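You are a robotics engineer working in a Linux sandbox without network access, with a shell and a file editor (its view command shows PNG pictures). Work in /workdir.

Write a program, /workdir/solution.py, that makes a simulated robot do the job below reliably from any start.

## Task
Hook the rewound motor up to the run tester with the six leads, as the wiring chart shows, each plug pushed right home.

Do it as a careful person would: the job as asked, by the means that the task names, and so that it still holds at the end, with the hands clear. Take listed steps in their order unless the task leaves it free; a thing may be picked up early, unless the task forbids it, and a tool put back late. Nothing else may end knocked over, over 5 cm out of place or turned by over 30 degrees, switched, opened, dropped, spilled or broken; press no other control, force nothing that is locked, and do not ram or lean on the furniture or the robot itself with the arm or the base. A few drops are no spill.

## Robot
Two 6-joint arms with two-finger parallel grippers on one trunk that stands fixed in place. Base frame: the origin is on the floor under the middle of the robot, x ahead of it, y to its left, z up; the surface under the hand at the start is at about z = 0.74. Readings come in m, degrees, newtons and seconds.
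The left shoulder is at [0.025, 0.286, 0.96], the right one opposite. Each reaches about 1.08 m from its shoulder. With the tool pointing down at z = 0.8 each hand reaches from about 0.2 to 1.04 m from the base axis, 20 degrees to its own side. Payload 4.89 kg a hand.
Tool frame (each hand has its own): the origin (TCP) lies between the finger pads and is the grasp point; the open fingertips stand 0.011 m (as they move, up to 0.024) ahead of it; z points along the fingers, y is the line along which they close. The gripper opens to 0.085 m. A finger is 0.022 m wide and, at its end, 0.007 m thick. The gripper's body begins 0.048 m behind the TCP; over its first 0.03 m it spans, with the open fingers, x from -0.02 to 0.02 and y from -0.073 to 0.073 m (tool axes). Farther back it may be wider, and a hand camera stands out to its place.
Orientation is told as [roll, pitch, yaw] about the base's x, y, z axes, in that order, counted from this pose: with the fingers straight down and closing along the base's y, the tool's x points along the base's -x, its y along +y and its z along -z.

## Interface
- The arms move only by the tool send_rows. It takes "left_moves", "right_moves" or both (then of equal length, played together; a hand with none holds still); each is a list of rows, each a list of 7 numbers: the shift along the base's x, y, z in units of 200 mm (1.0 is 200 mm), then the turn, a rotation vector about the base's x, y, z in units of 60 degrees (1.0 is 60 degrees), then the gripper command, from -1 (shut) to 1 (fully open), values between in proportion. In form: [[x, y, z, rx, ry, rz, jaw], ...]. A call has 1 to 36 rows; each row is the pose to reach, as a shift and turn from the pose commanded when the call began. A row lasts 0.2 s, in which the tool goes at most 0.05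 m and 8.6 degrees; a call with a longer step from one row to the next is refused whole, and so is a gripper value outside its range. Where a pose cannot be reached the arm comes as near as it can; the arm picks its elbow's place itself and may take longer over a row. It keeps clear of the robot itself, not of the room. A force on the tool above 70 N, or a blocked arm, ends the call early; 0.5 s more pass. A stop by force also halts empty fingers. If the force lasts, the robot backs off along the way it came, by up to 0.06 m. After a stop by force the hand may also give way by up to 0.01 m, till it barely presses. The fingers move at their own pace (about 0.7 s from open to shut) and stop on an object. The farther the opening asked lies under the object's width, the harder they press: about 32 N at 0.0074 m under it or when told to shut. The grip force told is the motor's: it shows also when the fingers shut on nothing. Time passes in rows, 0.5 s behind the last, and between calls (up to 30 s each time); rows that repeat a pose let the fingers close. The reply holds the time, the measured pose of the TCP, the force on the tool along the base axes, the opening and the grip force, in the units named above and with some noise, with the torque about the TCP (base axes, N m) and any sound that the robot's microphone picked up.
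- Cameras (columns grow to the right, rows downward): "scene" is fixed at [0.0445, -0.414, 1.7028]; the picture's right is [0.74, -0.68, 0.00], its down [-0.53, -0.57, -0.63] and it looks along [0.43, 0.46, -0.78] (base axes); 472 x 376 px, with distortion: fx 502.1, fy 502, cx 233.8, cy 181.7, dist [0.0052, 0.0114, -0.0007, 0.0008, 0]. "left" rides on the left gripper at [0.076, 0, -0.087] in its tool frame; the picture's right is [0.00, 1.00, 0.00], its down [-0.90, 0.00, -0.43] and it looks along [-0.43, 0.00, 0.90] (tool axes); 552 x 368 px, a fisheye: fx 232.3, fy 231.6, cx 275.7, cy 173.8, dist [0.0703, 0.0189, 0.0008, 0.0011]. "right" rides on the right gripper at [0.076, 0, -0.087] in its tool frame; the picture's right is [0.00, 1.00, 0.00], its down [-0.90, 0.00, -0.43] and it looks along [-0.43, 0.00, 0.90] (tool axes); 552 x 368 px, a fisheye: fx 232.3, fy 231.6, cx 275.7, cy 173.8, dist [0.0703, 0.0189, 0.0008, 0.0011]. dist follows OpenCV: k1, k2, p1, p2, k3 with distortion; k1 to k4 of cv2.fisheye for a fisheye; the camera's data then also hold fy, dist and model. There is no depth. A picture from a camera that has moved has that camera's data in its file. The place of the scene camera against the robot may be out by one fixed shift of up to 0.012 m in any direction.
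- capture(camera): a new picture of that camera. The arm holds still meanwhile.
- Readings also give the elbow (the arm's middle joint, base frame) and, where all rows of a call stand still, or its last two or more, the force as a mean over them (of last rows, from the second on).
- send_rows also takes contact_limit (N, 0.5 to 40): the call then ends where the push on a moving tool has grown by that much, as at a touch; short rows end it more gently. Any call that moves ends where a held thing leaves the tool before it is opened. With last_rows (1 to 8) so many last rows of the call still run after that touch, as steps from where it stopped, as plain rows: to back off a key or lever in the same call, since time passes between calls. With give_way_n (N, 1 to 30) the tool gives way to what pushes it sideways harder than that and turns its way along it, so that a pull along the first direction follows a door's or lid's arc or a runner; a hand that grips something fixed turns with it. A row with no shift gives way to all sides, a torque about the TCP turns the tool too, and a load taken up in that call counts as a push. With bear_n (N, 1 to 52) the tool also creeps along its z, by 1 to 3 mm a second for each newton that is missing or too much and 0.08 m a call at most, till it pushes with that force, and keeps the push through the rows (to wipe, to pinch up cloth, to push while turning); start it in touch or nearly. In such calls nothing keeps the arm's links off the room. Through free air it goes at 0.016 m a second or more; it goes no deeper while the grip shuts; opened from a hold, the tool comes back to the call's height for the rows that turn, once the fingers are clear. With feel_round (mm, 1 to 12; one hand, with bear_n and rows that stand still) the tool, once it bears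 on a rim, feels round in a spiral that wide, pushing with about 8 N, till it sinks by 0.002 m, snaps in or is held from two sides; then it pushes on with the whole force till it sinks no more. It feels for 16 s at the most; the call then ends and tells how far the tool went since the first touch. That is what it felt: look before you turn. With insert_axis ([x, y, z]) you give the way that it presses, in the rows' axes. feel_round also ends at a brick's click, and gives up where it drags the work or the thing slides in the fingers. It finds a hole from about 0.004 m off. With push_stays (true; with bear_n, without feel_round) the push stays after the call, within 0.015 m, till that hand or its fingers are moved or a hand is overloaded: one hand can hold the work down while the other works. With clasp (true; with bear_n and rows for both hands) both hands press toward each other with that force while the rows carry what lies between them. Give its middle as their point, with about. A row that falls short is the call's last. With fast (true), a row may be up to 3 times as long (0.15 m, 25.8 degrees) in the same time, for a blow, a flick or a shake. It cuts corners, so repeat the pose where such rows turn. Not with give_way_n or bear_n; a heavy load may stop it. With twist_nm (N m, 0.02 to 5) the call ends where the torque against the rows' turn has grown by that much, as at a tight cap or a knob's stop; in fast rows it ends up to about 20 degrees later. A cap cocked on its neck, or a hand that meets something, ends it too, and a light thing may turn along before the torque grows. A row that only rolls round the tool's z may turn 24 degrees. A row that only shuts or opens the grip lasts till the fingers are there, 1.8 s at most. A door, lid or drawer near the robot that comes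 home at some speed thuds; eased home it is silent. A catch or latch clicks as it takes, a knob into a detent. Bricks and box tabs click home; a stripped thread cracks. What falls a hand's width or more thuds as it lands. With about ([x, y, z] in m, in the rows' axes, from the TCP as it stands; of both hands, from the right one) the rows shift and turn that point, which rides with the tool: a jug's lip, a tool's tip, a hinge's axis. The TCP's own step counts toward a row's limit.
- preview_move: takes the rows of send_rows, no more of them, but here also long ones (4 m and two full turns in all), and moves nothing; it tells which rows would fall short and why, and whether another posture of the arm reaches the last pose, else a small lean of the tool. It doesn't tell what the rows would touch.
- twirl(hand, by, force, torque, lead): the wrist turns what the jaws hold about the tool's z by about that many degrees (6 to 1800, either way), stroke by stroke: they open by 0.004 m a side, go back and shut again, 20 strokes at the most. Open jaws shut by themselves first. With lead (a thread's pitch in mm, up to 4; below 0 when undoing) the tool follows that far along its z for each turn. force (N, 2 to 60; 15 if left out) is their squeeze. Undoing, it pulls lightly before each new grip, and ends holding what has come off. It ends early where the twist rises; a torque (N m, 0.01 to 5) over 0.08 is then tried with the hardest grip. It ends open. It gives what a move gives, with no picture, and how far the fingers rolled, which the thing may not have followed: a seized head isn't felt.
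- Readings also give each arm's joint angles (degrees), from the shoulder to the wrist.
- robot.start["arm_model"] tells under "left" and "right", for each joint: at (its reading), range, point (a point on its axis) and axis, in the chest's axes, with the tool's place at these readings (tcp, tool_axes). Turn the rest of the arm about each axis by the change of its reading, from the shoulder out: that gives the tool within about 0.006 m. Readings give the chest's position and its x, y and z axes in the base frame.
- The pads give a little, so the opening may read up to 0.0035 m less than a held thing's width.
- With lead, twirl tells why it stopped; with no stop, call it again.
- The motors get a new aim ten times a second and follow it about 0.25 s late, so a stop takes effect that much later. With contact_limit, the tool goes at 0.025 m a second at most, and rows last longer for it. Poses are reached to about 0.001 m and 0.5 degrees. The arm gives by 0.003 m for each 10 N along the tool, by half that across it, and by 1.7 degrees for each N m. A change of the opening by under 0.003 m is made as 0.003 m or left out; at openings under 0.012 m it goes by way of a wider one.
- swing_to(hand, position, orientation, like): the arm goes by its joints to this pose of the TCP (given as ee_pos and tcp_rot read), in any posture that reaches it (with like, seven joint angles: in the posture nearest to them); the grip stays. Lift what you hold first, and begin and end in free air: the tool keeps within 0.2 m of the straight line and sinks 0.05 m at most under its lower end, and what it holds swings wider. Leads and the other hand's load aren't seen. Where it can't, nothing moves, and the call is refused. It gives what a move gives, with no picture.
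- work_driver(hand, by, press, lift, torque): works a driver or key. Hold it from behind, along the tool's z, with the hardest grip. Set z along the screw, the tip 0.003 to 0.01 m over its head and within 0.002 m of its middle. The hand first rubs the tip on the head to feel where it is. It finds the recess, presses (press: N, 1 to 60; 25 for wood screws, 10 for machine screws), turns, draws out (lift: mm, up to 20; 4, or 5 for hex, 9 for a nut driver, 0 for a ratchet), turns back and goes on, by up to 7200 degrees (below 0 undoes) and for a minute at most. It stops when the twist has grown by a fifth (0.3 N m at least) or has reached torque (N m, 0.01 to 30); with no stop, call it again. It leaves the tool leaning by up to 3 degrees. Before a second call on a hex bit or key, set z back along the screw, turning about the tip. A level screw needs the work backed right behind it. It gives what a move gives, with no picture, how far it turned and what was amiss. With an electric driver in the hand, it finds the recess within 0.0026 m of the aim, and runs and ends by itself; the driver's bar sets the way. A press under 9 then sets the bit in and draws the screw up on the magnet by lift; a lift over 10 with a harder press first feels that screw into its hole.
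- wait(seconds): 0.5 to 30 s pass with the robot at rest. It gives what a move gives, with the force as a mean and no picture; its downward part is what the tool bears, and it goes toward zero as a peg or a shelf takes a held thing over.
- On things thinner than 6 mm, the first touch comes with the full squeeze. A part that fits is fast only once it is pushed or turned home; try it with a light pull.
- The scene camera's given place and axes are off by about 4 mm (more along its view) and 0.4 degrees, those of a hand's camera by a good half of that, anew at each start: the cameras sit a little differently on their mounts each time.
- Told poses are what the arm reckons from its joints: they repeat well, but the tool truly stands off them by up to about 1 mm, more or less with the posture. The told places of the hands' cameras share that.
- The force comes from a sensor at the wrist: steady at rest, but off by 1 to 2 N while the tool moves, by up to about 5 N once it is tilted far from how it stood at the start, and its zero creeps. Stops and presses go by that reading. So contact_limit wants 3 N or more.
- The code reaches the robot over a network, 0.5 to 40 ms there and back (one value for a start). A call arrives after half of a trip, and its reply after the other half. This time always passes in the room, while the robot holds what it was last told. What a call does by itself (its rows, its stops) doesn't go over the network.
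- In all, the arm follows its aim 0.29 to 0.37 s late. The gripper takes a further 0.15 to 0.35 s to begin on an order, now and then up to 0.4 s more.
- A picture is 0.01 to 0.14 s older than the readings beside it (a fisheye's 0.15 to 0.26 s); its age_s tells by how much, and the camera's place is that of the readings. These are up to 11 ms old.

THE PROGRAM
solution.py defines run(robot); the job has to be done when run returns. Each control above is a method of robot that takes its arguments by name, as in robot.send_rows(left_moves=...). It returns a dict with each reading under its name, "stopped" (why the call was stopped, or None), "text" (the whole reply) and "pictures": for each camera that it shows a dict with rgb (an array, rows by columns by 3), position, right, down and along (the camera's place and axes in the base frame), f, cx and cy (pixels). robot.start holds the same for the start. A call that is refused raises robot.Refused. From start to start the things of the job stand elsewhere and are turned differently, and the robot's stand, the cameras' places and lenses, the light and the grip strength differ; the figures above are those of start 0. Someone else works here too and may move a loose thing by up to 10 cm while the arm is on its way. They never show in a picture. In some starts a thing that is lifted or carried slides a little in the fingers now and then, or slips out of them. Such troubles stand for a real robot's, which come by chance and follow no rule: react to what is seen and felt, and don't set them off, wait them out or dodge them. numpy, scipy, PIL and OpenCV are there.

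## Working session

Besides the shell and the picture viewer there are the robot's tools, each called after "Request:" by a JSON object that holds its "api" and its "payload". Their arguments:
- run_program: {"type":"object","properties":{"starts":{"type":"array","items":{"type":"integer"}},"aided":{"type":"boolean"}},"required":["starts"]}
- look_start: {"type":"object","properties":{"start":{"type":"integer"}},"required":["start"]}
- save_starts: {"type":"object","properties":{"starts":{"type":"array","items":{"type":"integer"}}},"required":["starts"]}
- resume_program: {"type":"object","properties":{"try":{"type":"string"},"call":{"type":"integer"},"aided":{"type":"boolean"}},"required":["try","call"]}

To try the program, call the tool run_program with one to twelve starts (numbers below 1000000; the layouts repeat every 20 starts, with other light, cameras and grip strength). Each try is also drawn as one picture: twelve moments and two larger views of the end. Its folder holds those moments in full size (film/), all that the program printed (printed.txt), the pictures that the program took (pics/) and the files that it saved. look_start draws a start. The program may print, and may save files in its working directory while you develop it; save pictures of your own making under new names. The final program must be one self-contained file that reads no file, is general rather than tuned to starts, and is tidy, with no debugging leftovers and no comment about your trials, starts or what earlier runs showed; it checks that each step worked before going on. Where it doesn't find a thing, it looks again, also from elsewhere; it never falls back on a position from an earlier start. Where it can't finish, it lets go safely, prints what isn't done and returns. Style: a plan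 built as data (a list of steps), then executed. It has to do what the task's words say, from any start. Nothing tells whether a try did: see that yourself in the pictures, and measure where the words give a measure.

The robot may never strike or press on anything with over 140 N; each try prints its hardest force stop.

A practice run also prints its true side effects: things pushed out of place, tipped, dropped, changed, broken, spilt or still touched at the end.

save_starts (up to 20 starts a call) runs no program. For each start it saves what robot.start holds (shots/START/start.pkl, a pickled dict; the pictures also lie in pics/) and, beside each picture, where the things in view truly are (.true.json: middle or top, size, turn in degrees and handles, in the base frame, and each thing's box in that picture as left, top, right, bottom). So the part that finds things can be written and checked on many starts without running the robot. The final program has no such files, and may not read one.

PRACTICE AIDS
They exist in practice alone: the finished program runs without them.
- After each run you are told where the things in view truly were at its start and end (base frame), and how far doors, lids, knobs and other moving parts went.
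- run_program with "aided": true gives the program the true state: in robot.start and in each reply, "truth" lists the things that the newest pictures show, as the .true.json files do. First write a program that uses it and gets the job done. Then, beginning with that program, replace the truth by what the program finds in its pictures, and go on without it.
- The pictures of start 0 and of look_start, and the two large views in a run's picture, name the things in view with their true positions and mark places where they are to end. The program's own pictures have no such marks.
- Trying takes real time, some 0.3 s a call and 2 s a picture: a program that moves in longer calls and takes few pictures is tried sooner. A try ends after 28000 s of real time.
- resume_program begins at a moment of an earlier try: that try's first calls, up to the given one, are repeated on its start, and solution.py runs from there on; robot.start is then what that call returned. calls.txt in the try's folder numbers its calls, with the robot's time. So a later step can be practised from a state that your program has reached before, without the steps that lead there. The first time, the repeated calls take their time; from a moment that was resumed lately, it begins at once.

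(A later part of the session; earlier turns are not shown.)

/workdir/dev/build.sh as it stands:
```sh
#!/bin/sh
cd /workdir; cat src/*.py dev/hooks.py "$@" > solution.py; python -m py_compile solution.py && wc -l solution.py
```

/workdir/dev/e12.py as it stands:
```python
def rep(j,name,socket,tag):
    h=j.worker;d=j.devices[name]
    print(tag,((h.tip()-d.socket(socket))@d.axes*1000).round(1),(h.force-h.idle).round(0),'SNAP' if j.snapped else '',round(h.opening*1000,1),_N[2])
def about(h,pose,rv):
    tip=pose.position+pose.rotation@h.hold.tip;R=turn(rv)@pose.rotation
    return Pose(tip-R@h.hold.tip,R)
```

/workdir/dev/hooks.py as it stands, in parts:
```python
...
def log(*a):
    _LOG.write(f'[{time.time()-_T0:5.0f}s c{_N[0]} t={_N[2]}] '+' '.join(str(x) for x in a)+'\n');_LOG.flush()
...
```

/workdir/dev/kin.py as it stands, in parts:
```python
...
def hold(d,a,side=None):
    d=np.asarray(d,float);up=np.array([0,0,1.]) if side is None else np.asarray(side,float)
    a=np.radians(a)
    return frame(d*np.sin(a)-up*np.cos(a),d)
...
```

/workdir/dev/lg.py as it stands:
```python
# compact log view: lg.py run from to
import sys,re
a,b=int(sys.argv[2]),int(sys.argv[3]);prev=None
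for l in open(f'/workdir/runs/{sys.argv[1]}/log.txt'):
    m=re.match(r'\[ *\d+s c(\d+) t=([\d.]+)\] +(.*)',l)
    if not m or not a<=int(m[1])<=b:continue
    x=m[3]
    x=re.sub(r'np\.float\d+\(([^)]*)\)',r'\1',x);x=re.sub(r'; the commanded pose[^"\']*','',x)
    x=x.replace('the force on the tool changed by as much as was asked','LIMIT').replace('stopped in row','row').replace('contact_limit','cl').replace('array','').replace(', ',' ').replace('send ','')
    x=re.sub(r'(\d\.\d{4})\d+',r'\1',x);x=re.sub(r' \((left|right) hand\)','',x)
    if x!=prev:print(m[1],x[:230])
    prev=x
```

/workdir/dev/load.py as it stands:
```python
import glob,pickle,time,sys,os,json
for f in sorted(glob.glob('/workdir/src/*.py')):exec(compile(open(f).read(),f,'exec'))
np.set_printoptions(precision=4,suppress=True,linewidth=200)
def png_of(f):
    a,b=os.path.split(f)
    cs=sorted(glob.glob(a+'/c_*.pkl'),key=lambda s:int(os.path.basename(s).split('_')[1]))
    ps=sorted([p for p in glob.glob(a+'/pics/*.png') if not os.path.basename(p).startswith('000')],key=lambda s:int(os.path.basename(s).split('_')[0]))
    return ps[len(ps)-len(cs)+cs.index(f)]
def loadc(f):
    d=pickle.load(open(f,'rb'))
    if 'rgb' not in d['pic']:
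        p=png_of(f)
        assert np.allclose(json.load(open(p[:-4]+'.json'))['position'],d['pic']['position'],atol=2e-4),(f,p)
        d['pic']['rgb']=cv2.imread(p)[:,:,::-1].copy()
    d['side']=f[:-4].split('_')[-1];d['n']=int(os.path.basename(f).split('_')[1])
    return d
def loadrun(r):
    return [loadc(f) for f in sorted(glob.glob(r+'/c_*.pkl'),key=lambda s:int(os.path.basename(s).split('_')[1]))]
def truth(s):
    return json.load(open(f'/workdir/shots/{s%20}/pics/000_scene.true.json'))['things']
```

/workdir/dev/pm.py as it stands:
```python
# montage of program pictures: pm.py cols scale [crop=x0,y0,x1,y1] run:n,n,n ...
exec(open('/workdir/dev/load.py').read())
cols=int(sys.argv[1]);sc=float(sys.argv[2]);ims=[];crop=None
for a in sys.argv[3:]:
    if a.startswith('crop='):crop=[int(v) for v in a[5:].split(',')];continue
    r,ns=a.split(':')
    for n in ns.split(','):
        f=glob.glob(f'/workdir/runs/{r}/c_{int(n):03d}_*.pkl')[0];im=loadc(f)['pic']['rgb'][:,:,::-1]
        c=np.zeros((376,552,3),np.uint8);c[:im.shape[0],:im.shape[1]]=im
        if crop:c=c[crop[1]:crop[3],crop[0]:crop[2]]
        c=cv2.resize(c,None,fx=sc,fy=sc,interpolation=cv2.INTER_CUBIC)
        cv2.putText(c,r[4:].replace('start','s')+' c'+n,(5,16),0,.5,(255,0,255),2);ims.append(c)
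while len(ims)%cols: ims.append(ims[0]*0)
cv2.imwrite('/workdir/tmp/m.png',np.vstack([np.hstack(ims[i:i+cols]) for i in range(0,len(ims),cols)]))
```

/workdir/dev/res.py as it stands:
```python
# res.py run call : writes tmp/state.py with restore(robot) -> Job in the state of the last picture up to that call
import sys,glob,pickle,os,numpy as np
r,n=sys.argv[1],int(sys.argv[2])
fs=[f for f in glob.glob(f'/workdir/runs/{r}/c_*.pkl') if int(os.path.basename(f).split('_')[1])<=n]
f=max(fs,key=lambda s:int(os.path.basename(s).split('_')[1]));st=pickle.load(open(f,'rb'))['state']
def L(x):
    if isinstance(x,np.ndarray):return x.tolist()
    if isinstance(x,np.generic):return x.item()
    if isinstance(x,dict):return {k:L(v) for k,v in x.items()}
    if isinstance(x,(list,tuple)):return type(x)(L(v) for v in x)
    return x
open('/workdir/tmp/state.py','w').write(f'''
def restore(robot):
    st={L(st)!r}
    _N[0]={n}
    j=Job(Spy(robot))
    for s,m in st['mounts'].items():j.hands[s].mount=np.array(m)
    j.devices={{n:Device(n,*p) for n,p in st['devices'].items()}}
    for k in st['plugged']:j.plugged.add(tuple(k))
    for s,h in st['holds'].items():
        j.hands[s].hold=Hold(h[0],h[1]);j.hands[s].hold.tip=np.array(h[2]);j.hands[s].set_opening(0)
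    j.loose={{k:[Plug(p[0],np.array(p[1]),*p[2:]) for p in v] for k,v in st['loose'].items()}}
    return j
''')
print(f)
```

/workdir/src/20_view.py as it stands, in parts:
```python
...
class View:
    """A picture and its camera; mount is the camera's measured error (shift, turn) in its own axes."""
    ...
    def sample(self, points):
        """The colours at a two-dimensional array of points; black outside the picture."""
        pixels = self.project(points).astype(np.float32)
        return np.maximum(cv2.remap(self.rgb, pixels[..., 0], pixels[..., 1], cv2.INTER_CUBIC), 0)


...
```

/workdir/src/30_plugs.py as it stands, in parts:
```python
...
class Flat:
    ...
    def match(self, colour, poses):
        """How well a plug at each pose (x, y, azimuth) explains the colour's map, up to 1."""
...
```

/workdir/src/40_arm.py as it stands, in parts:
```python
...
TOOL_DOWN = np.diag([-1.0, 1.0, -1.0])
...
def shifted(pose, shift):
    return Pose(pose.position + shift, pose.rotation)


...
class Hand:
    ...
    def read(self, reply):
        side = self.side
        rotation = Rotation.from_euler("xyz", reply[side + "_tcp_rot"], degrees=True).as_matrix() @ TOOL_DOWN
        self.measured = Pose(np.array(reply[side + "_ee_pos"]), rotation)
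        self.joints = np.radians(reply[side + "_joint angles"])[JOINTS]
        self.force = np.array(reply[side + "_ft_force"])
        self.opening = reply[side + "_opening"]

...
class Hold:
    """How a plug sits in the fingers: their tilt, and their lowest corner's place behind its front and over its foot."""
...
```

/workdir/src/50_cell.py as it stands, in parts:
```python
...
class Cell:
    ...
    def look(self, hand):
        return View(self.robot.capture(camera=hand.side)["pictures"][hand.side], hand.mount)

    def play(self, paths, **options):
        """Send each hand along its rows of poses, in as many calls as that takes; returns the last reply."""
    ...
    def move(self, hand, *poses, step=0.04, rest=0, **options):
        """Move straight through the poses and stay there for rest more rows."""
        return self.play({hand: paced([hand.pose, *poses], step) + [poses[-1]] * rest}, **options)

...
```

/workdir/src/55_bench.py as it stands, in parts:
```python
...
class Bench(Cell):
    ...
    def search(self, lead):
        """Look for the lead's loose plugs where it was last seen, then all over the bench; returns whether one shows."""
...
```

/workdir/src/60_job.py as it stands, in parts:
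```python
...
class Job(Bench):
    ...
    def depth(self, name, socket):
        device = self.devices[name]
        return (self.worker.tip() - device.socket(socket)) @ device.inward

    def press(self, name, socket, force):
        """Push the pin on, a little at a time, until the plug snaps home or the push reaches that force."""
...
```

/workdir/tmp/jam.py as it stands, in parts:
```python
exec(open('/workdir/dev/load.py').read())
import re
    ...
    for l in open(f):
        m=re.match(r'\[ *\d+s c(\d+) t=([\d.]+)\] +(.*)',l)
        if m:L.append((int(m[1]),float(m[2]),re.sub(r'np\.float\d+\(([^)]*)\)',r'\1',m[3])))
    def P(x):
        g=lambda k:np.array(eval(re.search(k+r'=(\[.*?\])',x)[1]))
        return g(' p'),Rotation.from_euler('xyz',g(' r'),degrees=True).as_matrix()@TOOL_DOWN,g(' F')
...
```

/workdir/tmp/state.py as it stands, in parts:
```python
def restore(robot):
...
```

Request:
{"api": "resume_program", "payload": {"try": "017_start30", "call": 65}}

```text
start 30: the program ran to its end; ended at 143 s after 16 calls; force stops 0; side effects: run tester is still touched; test lead1 a is still touched; picture: runs/018_start30/film.png
truly, at the start (base frame, m): red lead middle [0.688, -0.221, 0.742]; red plug middle [0.633, -0.08, 0.746], turned -167.0 degrees; red plug middle [0.672, -0.071, 0.746], turned 14.0 degrees; yellow lead middle [0.491, 0.253, 0.742]; yellow plug middle [0.549, 0.113, 0.746], turned 16.0 degrees; yellow plug middle [0.511, 0.103, 0.746], turned 16.0 degrees; blue lead middle [0.69, -0.441, 0.742]; blue plug middle [0.552, -0.378, 0.746], turned -122.0 degrees; blue plug middle [0.573, -0.344, 0.746], turned 59.0 degrees; green lead middle [0.67, 0.26, 0.742]; green plug middle [0.653, 0.11,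 0.746], turned -14.0 degrees; green plug middle [0.614, 0.12, 0.746], turned 167.0 degrees; white lead middle [0.608, -0.123, 0.742]; white plug middle [0.574, 0.024, 0.746], turned -175.0 degrees; white plug middle [0.614, 0.028, 0.746], turned 6.0 degrees; white lead middle [0.872, 0.49, 0.742]
truly, at the end (base frame, m): red lead middle [0.579, -0.168, 0.752]; red plug middle [0.718, -0.004, 0.791], turned 86.0 degrees; red plug middle [0.581, -0.419, 0.747], turned 60.0 degrees; yellow lead middle [0.491, 0.253, 0.742]; yellow plug middle [0.549, 0.113, 0.746], turned 16.0 degrees; yellow plug middle [0.511, 0.103, 0.746], turned 16.0 degrees; blue lead middle [0.69, -0.441, 0.742]; blue plug middle [0.552, -0.378, 0.746], turned -122.0 degrees; blue plug middle [0.574, -0.344, 0.746], turned -122.0 degrees; green lead middle [0.67, 0.26, 0.742]; green plug middle [0.653, 0.11, 0.746], turned -14.0 degrees; green plug middle [0.614, 0.12, 0.746], turned 167.0 degrees; white lead middle [0.609, -0.123, 0.742]; white plug middle [0.574, 0.024, 0.746], turned -174.0 degrees; white plug middle [0.614, 0.028, 0.746], turned -176.0 degrees; white lead middle [0.872, 0.49, 0.742]
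start [-3.6 -0.1 -0.5] [0. 0. 0.]  11.9 0.0
feel [ 7.5  0.8 -1.2] [-1.  2.  0.]  11.9 121.3
press [ 7.5  0.8 -1.7] [-2. -1.  1.]  11.9 123.9
twist [ 9.2  0.4 -2.1] [-12.  -2.   1.]  11.6 126.2
cone [16.   0.3 -1.2] [-9. -3.  2.]  11.6 130.3
out [-0.8  0.9 -0.7] [1. 0. 0.]  11.6 132.6
feel2 [16.7  0.4 -1. ] [0. 1. 0.]  11.6 140.4
press [18.   0.4 -1.4] [-0.  1.  0.]  11.6 143.0
```

```bash
cd /workdir; ls runs/018_start30/*.pkl; python dev/lg.py 018_start30 0 200 | cut -c1-200; python dev/pm.py 6 4 crop=236,135,316,255 017_start30:65 018_start30:$(ls runs/018_start30/c_*.pkl | sed 's/.*c_0*//; s/_.*//' | paste -sd,)
```

```text
runs/018_start30/c_070_right.pkl
runs/018_start30/c_072_right.pkl
runs/018_start30/c_074_right.pkl
runs/018_start30/c_076_right.pkl
runs/018_start30/c_081_right.pkl
66 R2 p=[0.6951 -0.0069 0.8103] r=[-12.1 42.2 172.5] F=[-1.2 -1.4 1.3] o=0.0119 {'bear_n': 10 'feel_round': 5} ['the right tool went since the first touch: [0.0075 0.0019 0.0011]' 'row 2: it sank and 
66 tip [ 7.5  0.8 -1.2] 1.0
67 R1 p=[0.6952 -0.0069 0.8103] r=[-11.8 41.9 172.7] F=[-10.8 -3.6 2.7] o=0.0119  
67 tip [ 7.4  0.8 -1.5] 10.6
68 R1 p=[0.6954 -0.0069 0.8103] r=[-11.7 41.6 172.8] F=[-16.3 -4.8 3.9] o=0.0119  
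68 tip [ 7.5  0.8 -1.7] 16.2
69 R1 p=[0.6954 -0.0069 0.8103] r=[-11.6 41.6 172.9] F=[-1.8 -3.7 2.3] o=0.0119  
70 cap right
71 R8 p=[0.6972 -0.0069 0.8103] r=[-11.1 41.2 173.0] F=[-12.6 -4.5 2.3] o=0.0116 {'bear_n': 14} 
72 cap right
73 R17 p=[0.704 -0.0071 0.8111] r=[-11.6 41.3 172.9] F=[-9.3 -6.1 3.4] o=0.0116 {'bear_n': 14} 
74 cap right
75 R8 p=[0.6861 -0.0078 0.8089] r=[-14.0 44.4 171.6] F=[0.5 -2.5 1.3] o=0.0116  
76 cap right
77 R2 p=[0.7044 -0.0081 0.8104] r=[-13.3 42.2 172.7] F=[0.0 -1.7 1.7] o=0.0116 {'bear_n': 10 'feel_round': 2} ['the right tool went since the first touch: [0.007 -0.0005 0.0019]' 'row 2: it sank and b
77 tip [16.7  0.4 -1. ] -0.2
78 R1 p=[0.7049 -0.008 0.8106] r=[-13.1 41.8 172.8] F=[-9.6 -4.1 2.9] o=0.0116  
78 tip [17.1  0.5 -1.1] 9.4
79 R1 p=[0.7059 -0.0079 0.8105] r=[-13.0 41.6 172.9] F=[-14.5 -5.3 2.7] o=0.0116  
79 tip [18.   0.5 -1.4] 14.4
80 R1 p=[0.7059 -0.008 0.8105] r=[-13.0 41.6 172.9] F=[-0.7 -1.6 1.2] o=0.0116  
81 cap right
```

View /workdir/tmp/m.png

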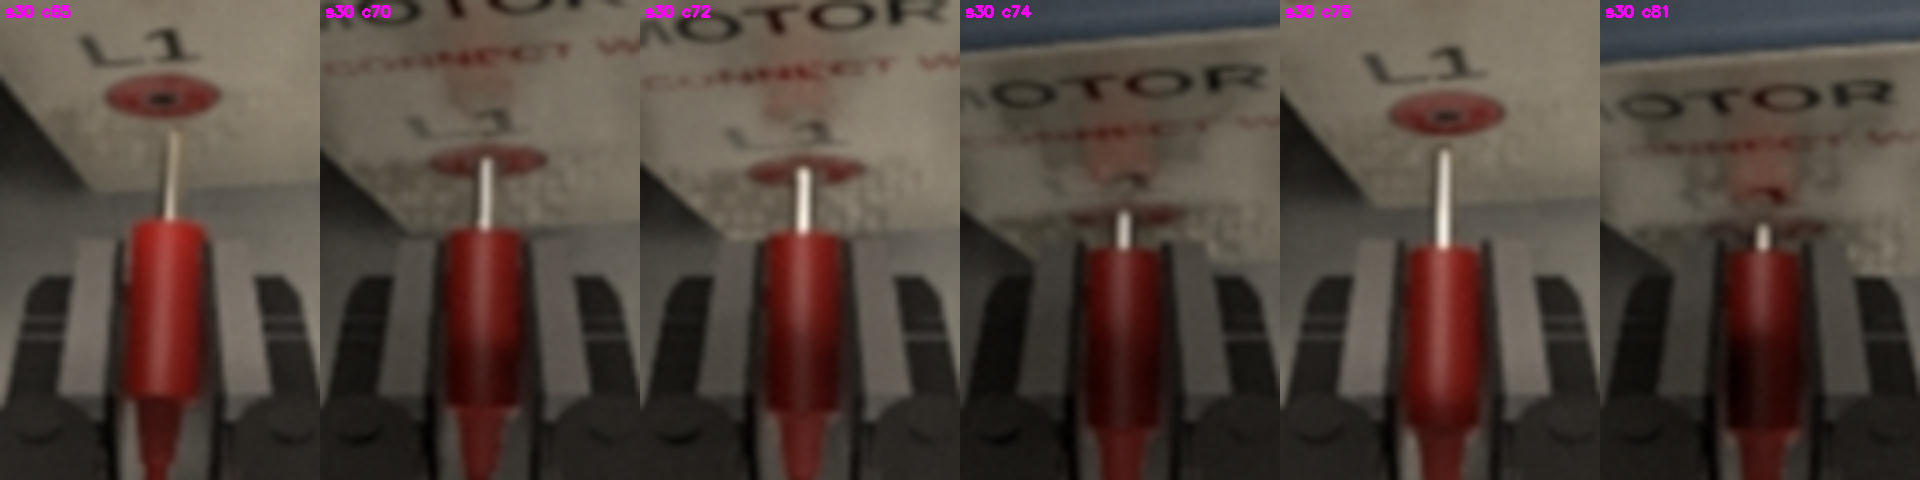

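```bash
cd /workdir; python dev/res.py 017_start40 379; cat > tmp/x.py <<'E'
def probe(j,h,R):
    p=h.pose;y=p.rotation[:,1];f=[]
    for s in (1,-1):
        j.play({h:[shifted(p,s*.002*y)]*2});f.append(h.force@y)
    j.play({h:[p]});print('probe',np.round(f,1))
def run(robot):
    j=restore(robot);h=j.worker;name,socket='tester','PE';d=j.devices[name];R=lambda t:rep(j,name,socket,t)
    R('start');base=h.pose;under=base.rotation@h.hold.under
    for off in (0,-3,3,6):
        j.move(h,shifted(h.pose,-.006*d.inward),shifted(base,off*.001*under),step=.012,rest=2);h.pose=h.measured
        r=j.play({h:[h.pose]*2},bear_n=10,feel_round=2,insert_axis=d.inward.tolist());R('feel %d %s'%(off,'sank' in r['text']));j.look(h)
        probe(j,h,R)
        if j.depth(name,socket)>.005:break
    j.press(name,socket,15);R('press');j.look(h)
    probe(j,h,R)
    for k in range(3):
        j.play({h:[shifted(h.pose,-.0015*d.inward)]*2});R('pull')
E
sh dev/build.sh tmp/state.py dev/e12.py tmp/x.py
```

```text
/workdir/runs/017_start40/c_379_right.pkl
1642 solution.py
```

Request:
{"api": "resume_program", "payload": {"try": "017_start40", "call": 379}}

```text
start 40: the program ran to its end; ended at 645 s after 21 calls; force stops 0; side effects: run tester is still touched; test lead4 b is still touched; picture: runs/019_start40/film.png
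truly, at the start (base frame, m): red lead middle [0.455, -0.227, 0.743]; red plug middle [0.393, -0.089, 0.746], turned 16.0 degrees; red plug middle [0.431, -0.077, 0.746], turned -165.0 degrees; yellow lead middle [0.382, 0.259, 0.743]; yellow plug middle [0.337, 0.119, 0.746], turned 34.0 degrees; yellow plug middle [0.316, 0.122, 0.746], turned 164.0 degrees; blue lead middle [0.61, -0.378, 0.742]; blue plug middle [0.46, -0.392, 0.746], turned -93.0 degrees; blue plug middle [0.461, -0.352, 0.746], turned 89.0 degrees; green lead middle [0.406, 0.149, 0.743]; green plug middle [0.455, 0.005, 0.746], turned 10.0 degrees; green plug middle [0.416, 0.001, 0.746], turned 9.0 degrees; white lead middle [0.399, -0.128, 0.742]; white plug middle [0.322, 0.002, 0.746], turned -157.0 degrees; white plug middle [0.358, 0.018, 0.746], turned 25.0 degrees; white lead middle [0.478, 0.408, 0.742]
truly, at the end (base frame, m): red lead middle [0.441, 0.139, 0.816]; red plug middle [0.527, 0.232, 0.902], turned 147.0 degrees; red plug middle [0.492, 0.001, 0.792], turned -76.0 degrees; yellow lead middle [0.443, 0.085, 0.824]; yellow plug middle [0.524, 0.19, 0.902], turned 116.0 degrees; yellow plug middle [0.5, -0.034, 0.792], turned 102.0 degrees; blue lead middle [0.512, 0.042, 0.83]; blue plug middle [0.508, -0.069, 0.792], turned -75.0 degrees; blue plug middle [0.521, 0.148, 0.903], turned -2.0 degrees; green lead middle [0.378, -0.192, 0.762]; green plug middle [0.403, -0.41, 0.746], turned -166.0 degrees; green plug middle [0.502, -0.108, 0.795], turned -175.0 degrees; white lead middle [0.399, -0.127, 0.742]; white plug middle [0.322, 0.002, 0.746], turned -156.0 degrees; white plug middle [0.358, 0.018, 0.746], turned -157.0 degrees; white lead middle [0.478, 0.408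, 0.742]
start [-4.   0.1 -0.4] [0. 0. 0.]  11.6 0.0
feel 0 False [ 3.7 -0.5 -0.8] [-7. -2.  2.]  11.6 612.6
probe [-2.7  1.1]
feel -3 False [ 5.6 -0.4  1.2] [-7. -2.  2.]  11.6 634.6
probe [-3.9  1.1]
press [6.2 0.9 0.1] [-8. -1.  1.]  11.6 639.2
probe [-2.9  1. ]
pull [ 6.3  1.  -0.8] [-4. -0.  1.]  11.6 643.1
pull [ 5.5  0.2 -0.8] [-0. -0.  0.]  11.6 644.1
pull [ 3.7  0.3 -0.8] [ 0. -0.  1.]  11.6 645.2
```

```bash
cd /workdir; python dev/lg.py 019_start40 0 900 | cut -c1-330; python dev/pm.py 6 4 crop=236,135,316,255 017_start40:379 019_start40:$(ls runs/019_start40/c_*.pkl | sed 's/.*c_0*//; s/_.*//' | paste -sd,)
```

```text
380 R3 p=[0.4779 -0.1161 0.8092] r=[-14.3 44.4 -177.7] F=[-0.3 1.4 -1.1] o=0.0116  
381 R2 p=[0.4856 -0.1143 0.8091] r=[-12.0 44.4 -176.2] F=[-6.9 -0.2 1.1] o=0.0116 {'bear_n': 10 'feel_round': 2} ['the right tool went since the first touch: [0.0036 0.0005 -0.0002]']
382 cap right
383 R2 p=[0.486 -0.1153 0.8079] r=[-13.6 44.4 -177.1] F=[-6.2 1.4 0.2] o=0.0116  
384 R2 p=[0.4853 -0.1131 0.8083] r=[-13.5 44.2 -177.4] F=[-5.9 -2.3 -0.7] o=0.0116  
385 R1 p=[0.4853 -0.1133 0.8082] r=[-13.6 44.3 -177.1] F=[-6.9 0.3 0.1] o=0.0116  
386 R3 p=[0.4802 -0.1156 0.8112] r=[-15.7 44.4 -178.6] F=[-0.1 1.6 -0.6] o=0.0116  
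387 R2 p=[0.4876 -0.1147 0.8107] r=[-14.1 44.5 -177.1] F=[-7.3 -0.5 1.3] o=0.0116 {'bear_n': 10 'feel_round': 2} ['the right tool went since the first touch: [0.0021 -0.0003 -0.0007]']
388 cap right
389 R2 p=[0.4881 -0.1159 0.8098] r=[-15.9 44.1 -178.3] F=[-8.2 2.2 -0.2] o=0.0116  
390 R2 p=[0.4877 -0.1133 0.8103] r=[-15.8 44.0 -178.8] F=[-6.0 -2.4 -0.8] o=0.0116  
391 R1 p=[0.4879 -0.1141 0.8102] r=[-15.9 44.1 -178.4] F=[-9.0 1.6 -0.1] o=0.0116  
391 tip [6.  0.5 0.6] 8.8
392 R1 p=[0.4882 -0.1142 0.8097] r=[-15.9 43.9 -178.3] F=[-15.6 0.2 -0.3] o=0.0116  
392 tip [ 6.2  0.4 -0. ] 15.5
393 R1 p=[0.4882 -0.114 0.8099] r=[-17.6 43.4 -179.7] F=[-8.0 0.4 0.4] o=0.0116  
394 cap right
395 R2 p=[0.4885 -0.1157 0.8086] r=[-17.7 43.5 -179.5] F=[-7.2 1.3 0.6] o=0.0116  
396 R2 p=[0.4879 -0.113 0.809] r=[-17.5 43.4 -179.8] F=[-6.5 -2.3 -1.1] o=0.0116  
397 R1 p=[0.488 -0.1135 0.8089] r=[-17.6 43.5 -179.4] F=[-9.5 1.9 0.4] o=0.0116  
398 R2 p=[0.4882 -0.1139 0.8089] r=[-17.6 43.6 -179.6] F=[-4.0 1.1 0.3] o=0.0116  
399 R2 p=[0.4876 -0.1148 0.8089] r=[-17.6 43.5 -179.7] F=[-0.4 1.1 -0.8] o=0.0116  
400 R2 p=[0.4859 -0.1151 0.8089] r=[-17.6 43.5 -179.7] F=[0.1 1.4 -0.3] o=0.0116  
```

View /workdir/tmp/m.png

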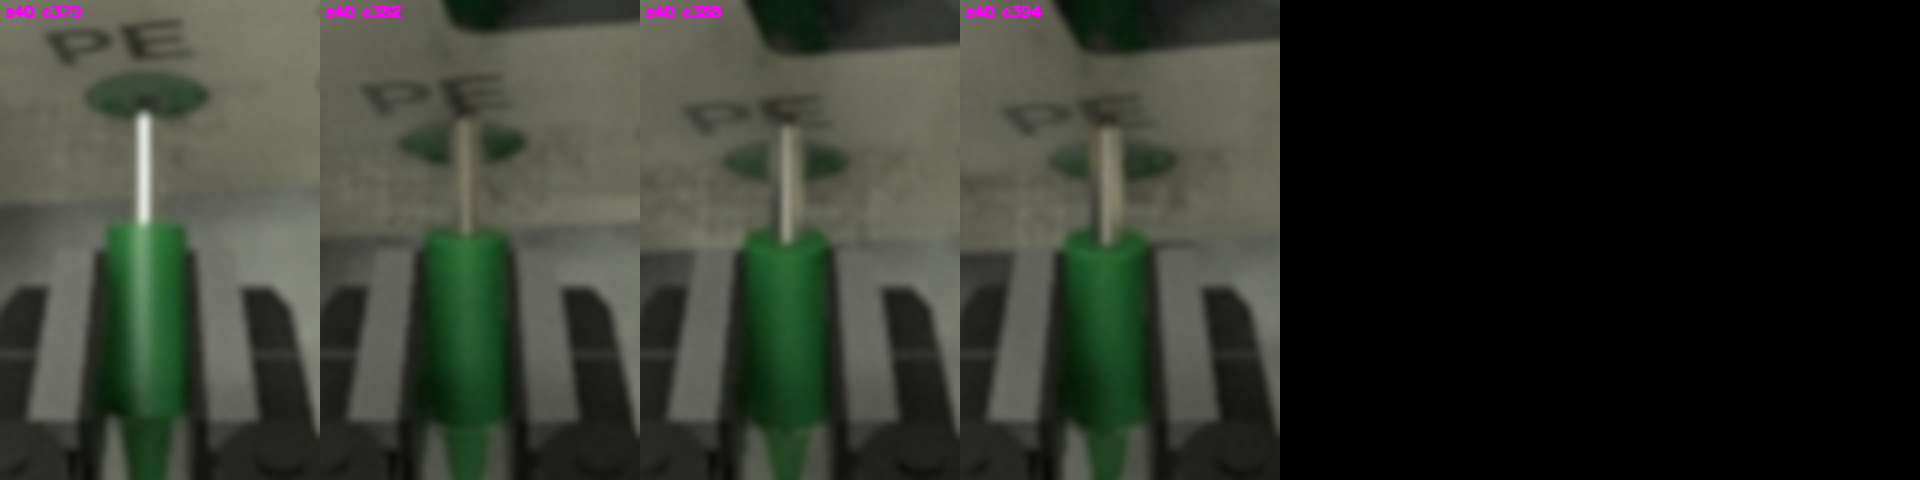

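```bash
cd /workdir; python dev/lg.py 017_start40 352 358 | cut -c1-200; python dev/lg.py 017_start37 228 234 | cut -c1-200; grep -l "c335 .*feel_round" runs/015*/log.txt; python dev/ins.py 015 | grep -E "##|NO" | cut -c1-110; python dev/pm.py 2 2.6 crop=116,40,436,270 017_start40:352,358 017_start37:228,234
```

```text
352 cap right
352 shown green [(([ 0.3991 -0.0006]) -82 0.97)]
352 grasp right 1.99 [ 0.3991 -0.0006] -82 tilt 45 spin 10 skew 0 (0.0405 -0.002)
353 R7 p=[0.3995 0.0151 0.8244] r=[0.0 45.1 97.4] F=[0.8 -1.1 -0.2] o=0.0208  
354 R4 p=[0.3992 0.0141 0.7805] r=[0.0 45.0 97.5] F=[1.3 -1.0 0.4] o=0.0208  
355 R8 p=[0.3994 0.0142 0.7643] r=[0.0 45.0 97.4] F=[1.5 -0.8 1.2] o=0.0208 {'cl': 4} ["row 8: LIMIT's line as far along as the tool go"]
355 touch -0.1
356 R1 p=[0.3992 0.0145 0.7654] r=[0.0 45.0 97.4] F=[1.2 -1.4 0.9] o=0.0208  
357 R1 p=[0.3992 0.0145 0.7655] r=[0.0 45.0 97.4] F=[1.3 -1.0 1.1] o=0.0116  
358 cap right
358 spot [-0.085 -0.475] 0.015
228 cap right
228 shown yellow [(([ 0.4312 -0.4404]) -83 0.78)]
228 grasp right 1.08 [ 0.4312 -0.4404] -83 tilt 55 spin 15 skew -10 (0.0 0)
229 R8 p=[0.4303 -0.4217 0.8222] r=[0.0 55.1 86.7] F=[2.6 -1.0 -1.7] o=0.0238  
230 R4 p=[0.4315 -0.4217 0.7793] r=[0.0 55.0 86.7] F=[2.4 -1.1 -2.1] o=0.0238  
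231 R8 p=[0.4318 -0.4217 0.7626] r=[0.0 55.1 86.7] F=[2.6 -0.9 -0.8] o=0.0238 {'cl': 4} ["row 8: LIMIT's line as far along as the tool go"]
231 touch 0.1
232 R1 p=[0.4316 -0.4216 0.7636] r=[0.0 55.0 86.7] F=[2.8 -0.9 -1.6] o=0.0238  
233 R1 p=[0.4315 -0.4216 0.7637] r=[0.0 55.1 86.7] F=[2.7 -1.2 -1.0] o=0.0119  
234 cap right
runs/015_start29/log.txt
## 015_start20
108 motor red      t55 s15 k-10 feel 19s NO [  0.7  -0.4 -12.6] Fmax 14 end 17.3  | 
348 tester green   t45 s20 k0 feel 18s NO [ 5.1  0.  -5.1]  NOSNAP | 
475 tester first w t45 s30 k0 feel 13s NO None  NOSNAP | 
515 tester first w t55 s20 k-10 feel 13s NO None  NOSNAP | 
580 tester first w t55 s20 k40 feel 13s NO None  NOSNAP | 
620 tester first w t55 s20 k-10 feel 13s NO None  NOSNAP | 
704 motor second w t55 s0 k-10 feel 18s NO [  1.1   0.5 -12.8] Fmax 23 end 21.4  | 
## 015_start22
## 015_start29
335 tester second  t35 s10 k-40 feel 18s NO [ 5.9  1.7 -3.9]  NOSNAP | 
## 015_start33
453 motor first wh t55 s0 k-10 feel 19s NO [ -0.    0.  -13.8] Fmax 11 end 16.0  | 
```

View /workdir/tmp/m.png

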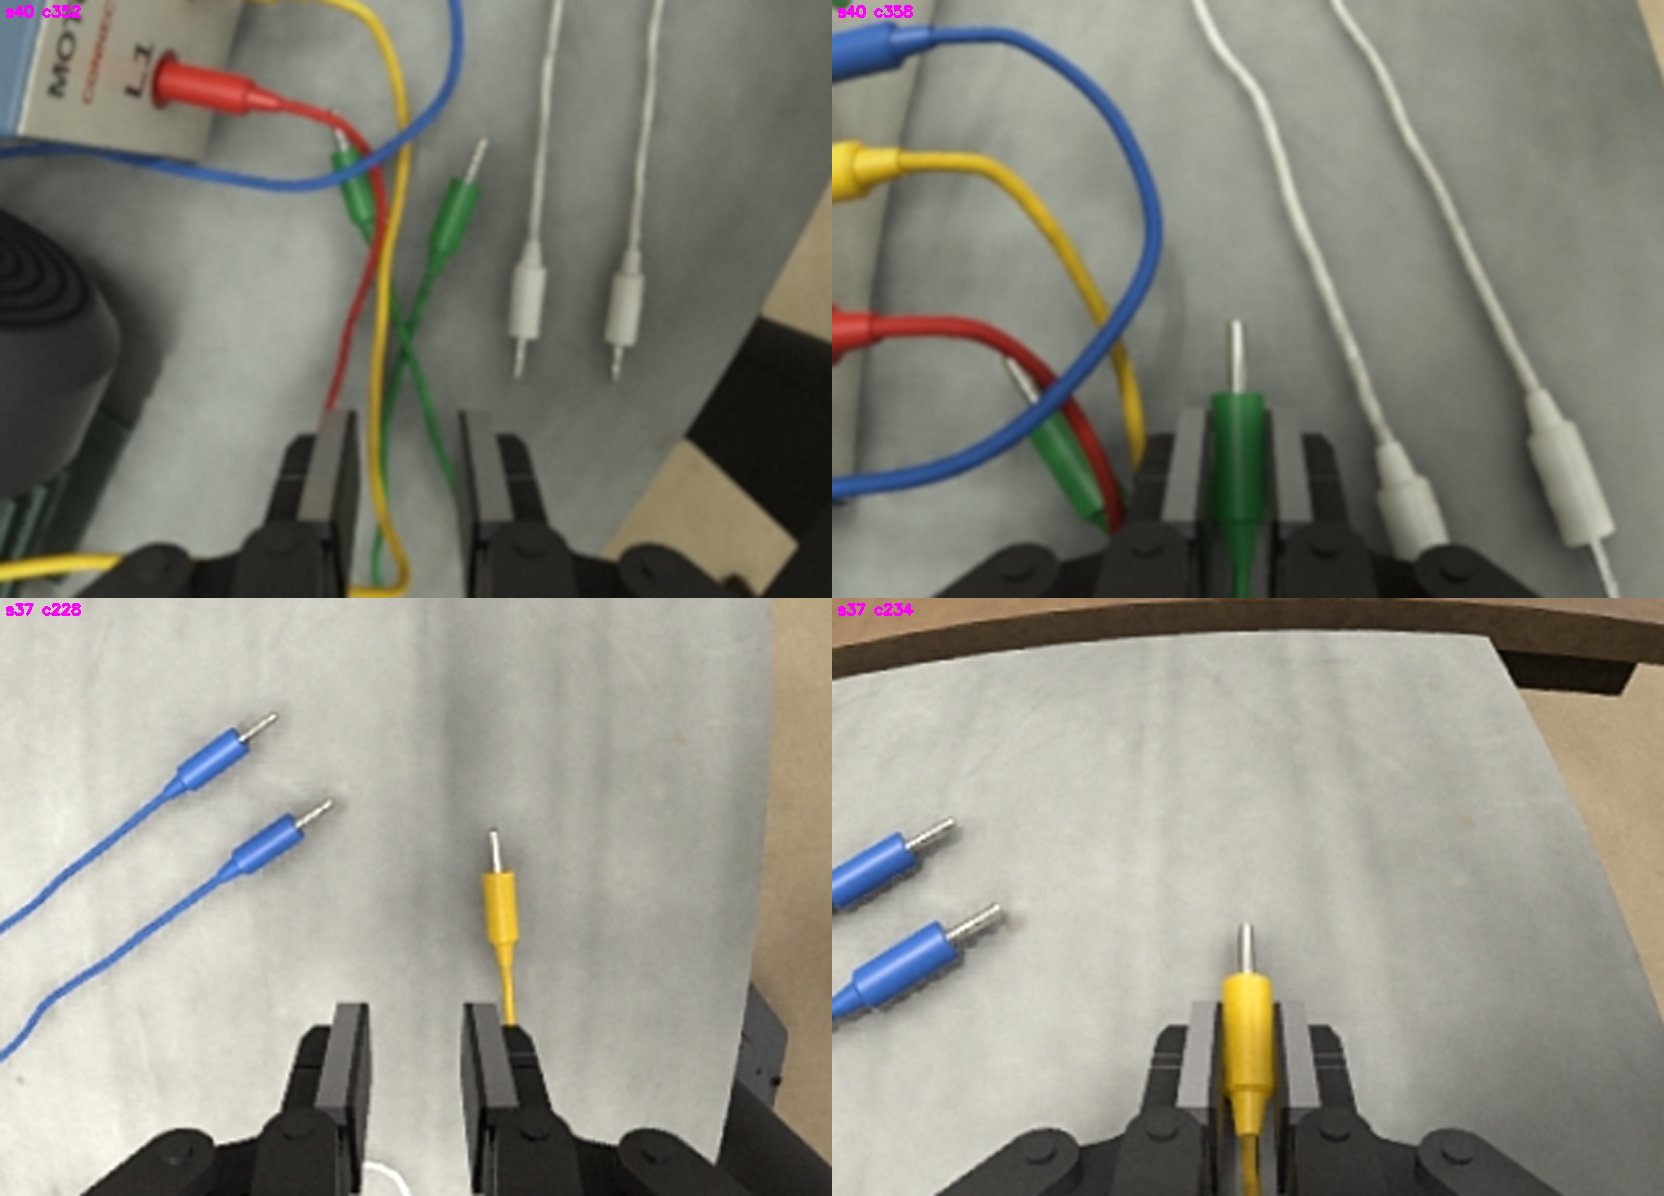

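```bash
cd /workdir
cat > tmp/piv.py <<'E'
exec(open('/workdir/dev/load.py').read())
import re
D=[]
for f in sorted(glob.glob('/workdir/runs/01[457]*/log.txt')):
    d=os.path.dirname(f);L=[]
    for l in open(f):
        m=re.match(r'\[ *\d+s c(\d+) t=([\d.]+)\] +(.*)',l)
        if m:L.append((int(m[1]),float(m[2]),re.sub(r'np\.float\d+\(([^)]*)\)',r'\1',m[3])))
    pick=None
    for i,(c,t,x) in enumerate(L):
        if '=====' in x:name=' '.join(x.split()[1:])[5:]
        if x.startswith('touch'):want=True
        if x=='cap right':
            last=c
            if globals().get('want'):pick=c;want=False
        if 'feel_round' in x:
            prev=[y for y in L[:i] if y[2].startswith('send R')][-1]
            def P(x):
                g=lambda k:np.array(eval(re.search(k+r'=(\[.*?\])',x)[1]))
                return g(' p'),Rotation.from_euler('xyz',g(' r'),degrees=True).as_matrix()@TOOL_DOWN
            S=[]
            for n in (pick,last):
                cc=loadc(f'{d}/c_{n:03d}_right.pkl');st=cc['state'];tilt=st['holds']['right'][0];h=Hold(tilt,.02)
                v=View(cc['pic'],st['mounts']['right']);la=cc['last']
                R=Rotation.from_euler('xyz',la['right_tcp_rot'],degrees=True).as_matrix()@TOOL_DOWN;p=np.array(la['right_ee_pos'])
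                u=np.arange(-.012,.062,.00025);w=np.arange(-.012,.0121,.00025)
                pts=p+(h.tip-u[:,None,None]*h.pin+w[None,:,None]*np.array([0,1,0]))@R.T
                S.append(v.sample(pts).astype(np.float32))
                if n==pick:eye=(v.position-p)@R
            p0,R0=P(prev[2]);p1,R1=P(x);B=np.column_stack([R0@h.pin,R0[:,1],R0@h.under])
            D.append(dict(run=os.path.basename(d),c=c,name=name,tilt=tilt,S=S,eye=eye,dt=t-prev[1],sank='sank' in x,tip=((p1+R1@h.tip)-(p0+R0@h.tip))@B*1000-(5,0,0)))
pickle.dump(D,open('/workdir/tmp/piv.pkl','wb'));print(len(D))
E
python tmp/piv.py; cat > tmp/piv2.py <<'E'
import pickle,cv2,numpy as np,sys
D=pickle.load(open('/workdir/tmp/piv.pkl','rb'));t=int(sys.argv[1])
D=[d for d in D if d['tilt']==t and d['tip'][0]<40];D.sort(key=lambda d:-d['dt']);D=D[:18]+D[-18:]
ims=[]
for d in D:
    im=np.clip(d['S'][0][:,:,::-1],0,255).astype(np.uint8).copy();im=np.vstack([np.zeros((34,97,3),np.uint8),im])
    cv2.putText(im,f"{d['run'][9:]}c{d['c']} {d['dt']:.0f}s",(1,12),0,.4,(255,255,255));cv2.putText(im,'%.0f %.1f %.1f'%tuple(d['tip']),(1,27),0,.4,(255,255,255))
    for u in (0,16,44):im[34+48+u*4,:12]=(255,0,255)
    ims.append(im)
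cv2.imwrite('/workdir/tmp/m.png',np.vstack([np.hstack(ims[:18]),np.hstack(ims[18:])]))
E
python tmp/piv2.py 45; cp tmp/m.png tmp/m45.png; python tmp/piv2.py 55; python -c "
import cv2,numpy as np
cv2.imwrite('/workdir/tmp/m.png',np.vstack([cv2.imread('/workdir/tmp/m45.png'),cv2.imread('/workdir/tmp/m.png')]))"
```

```text
153
```

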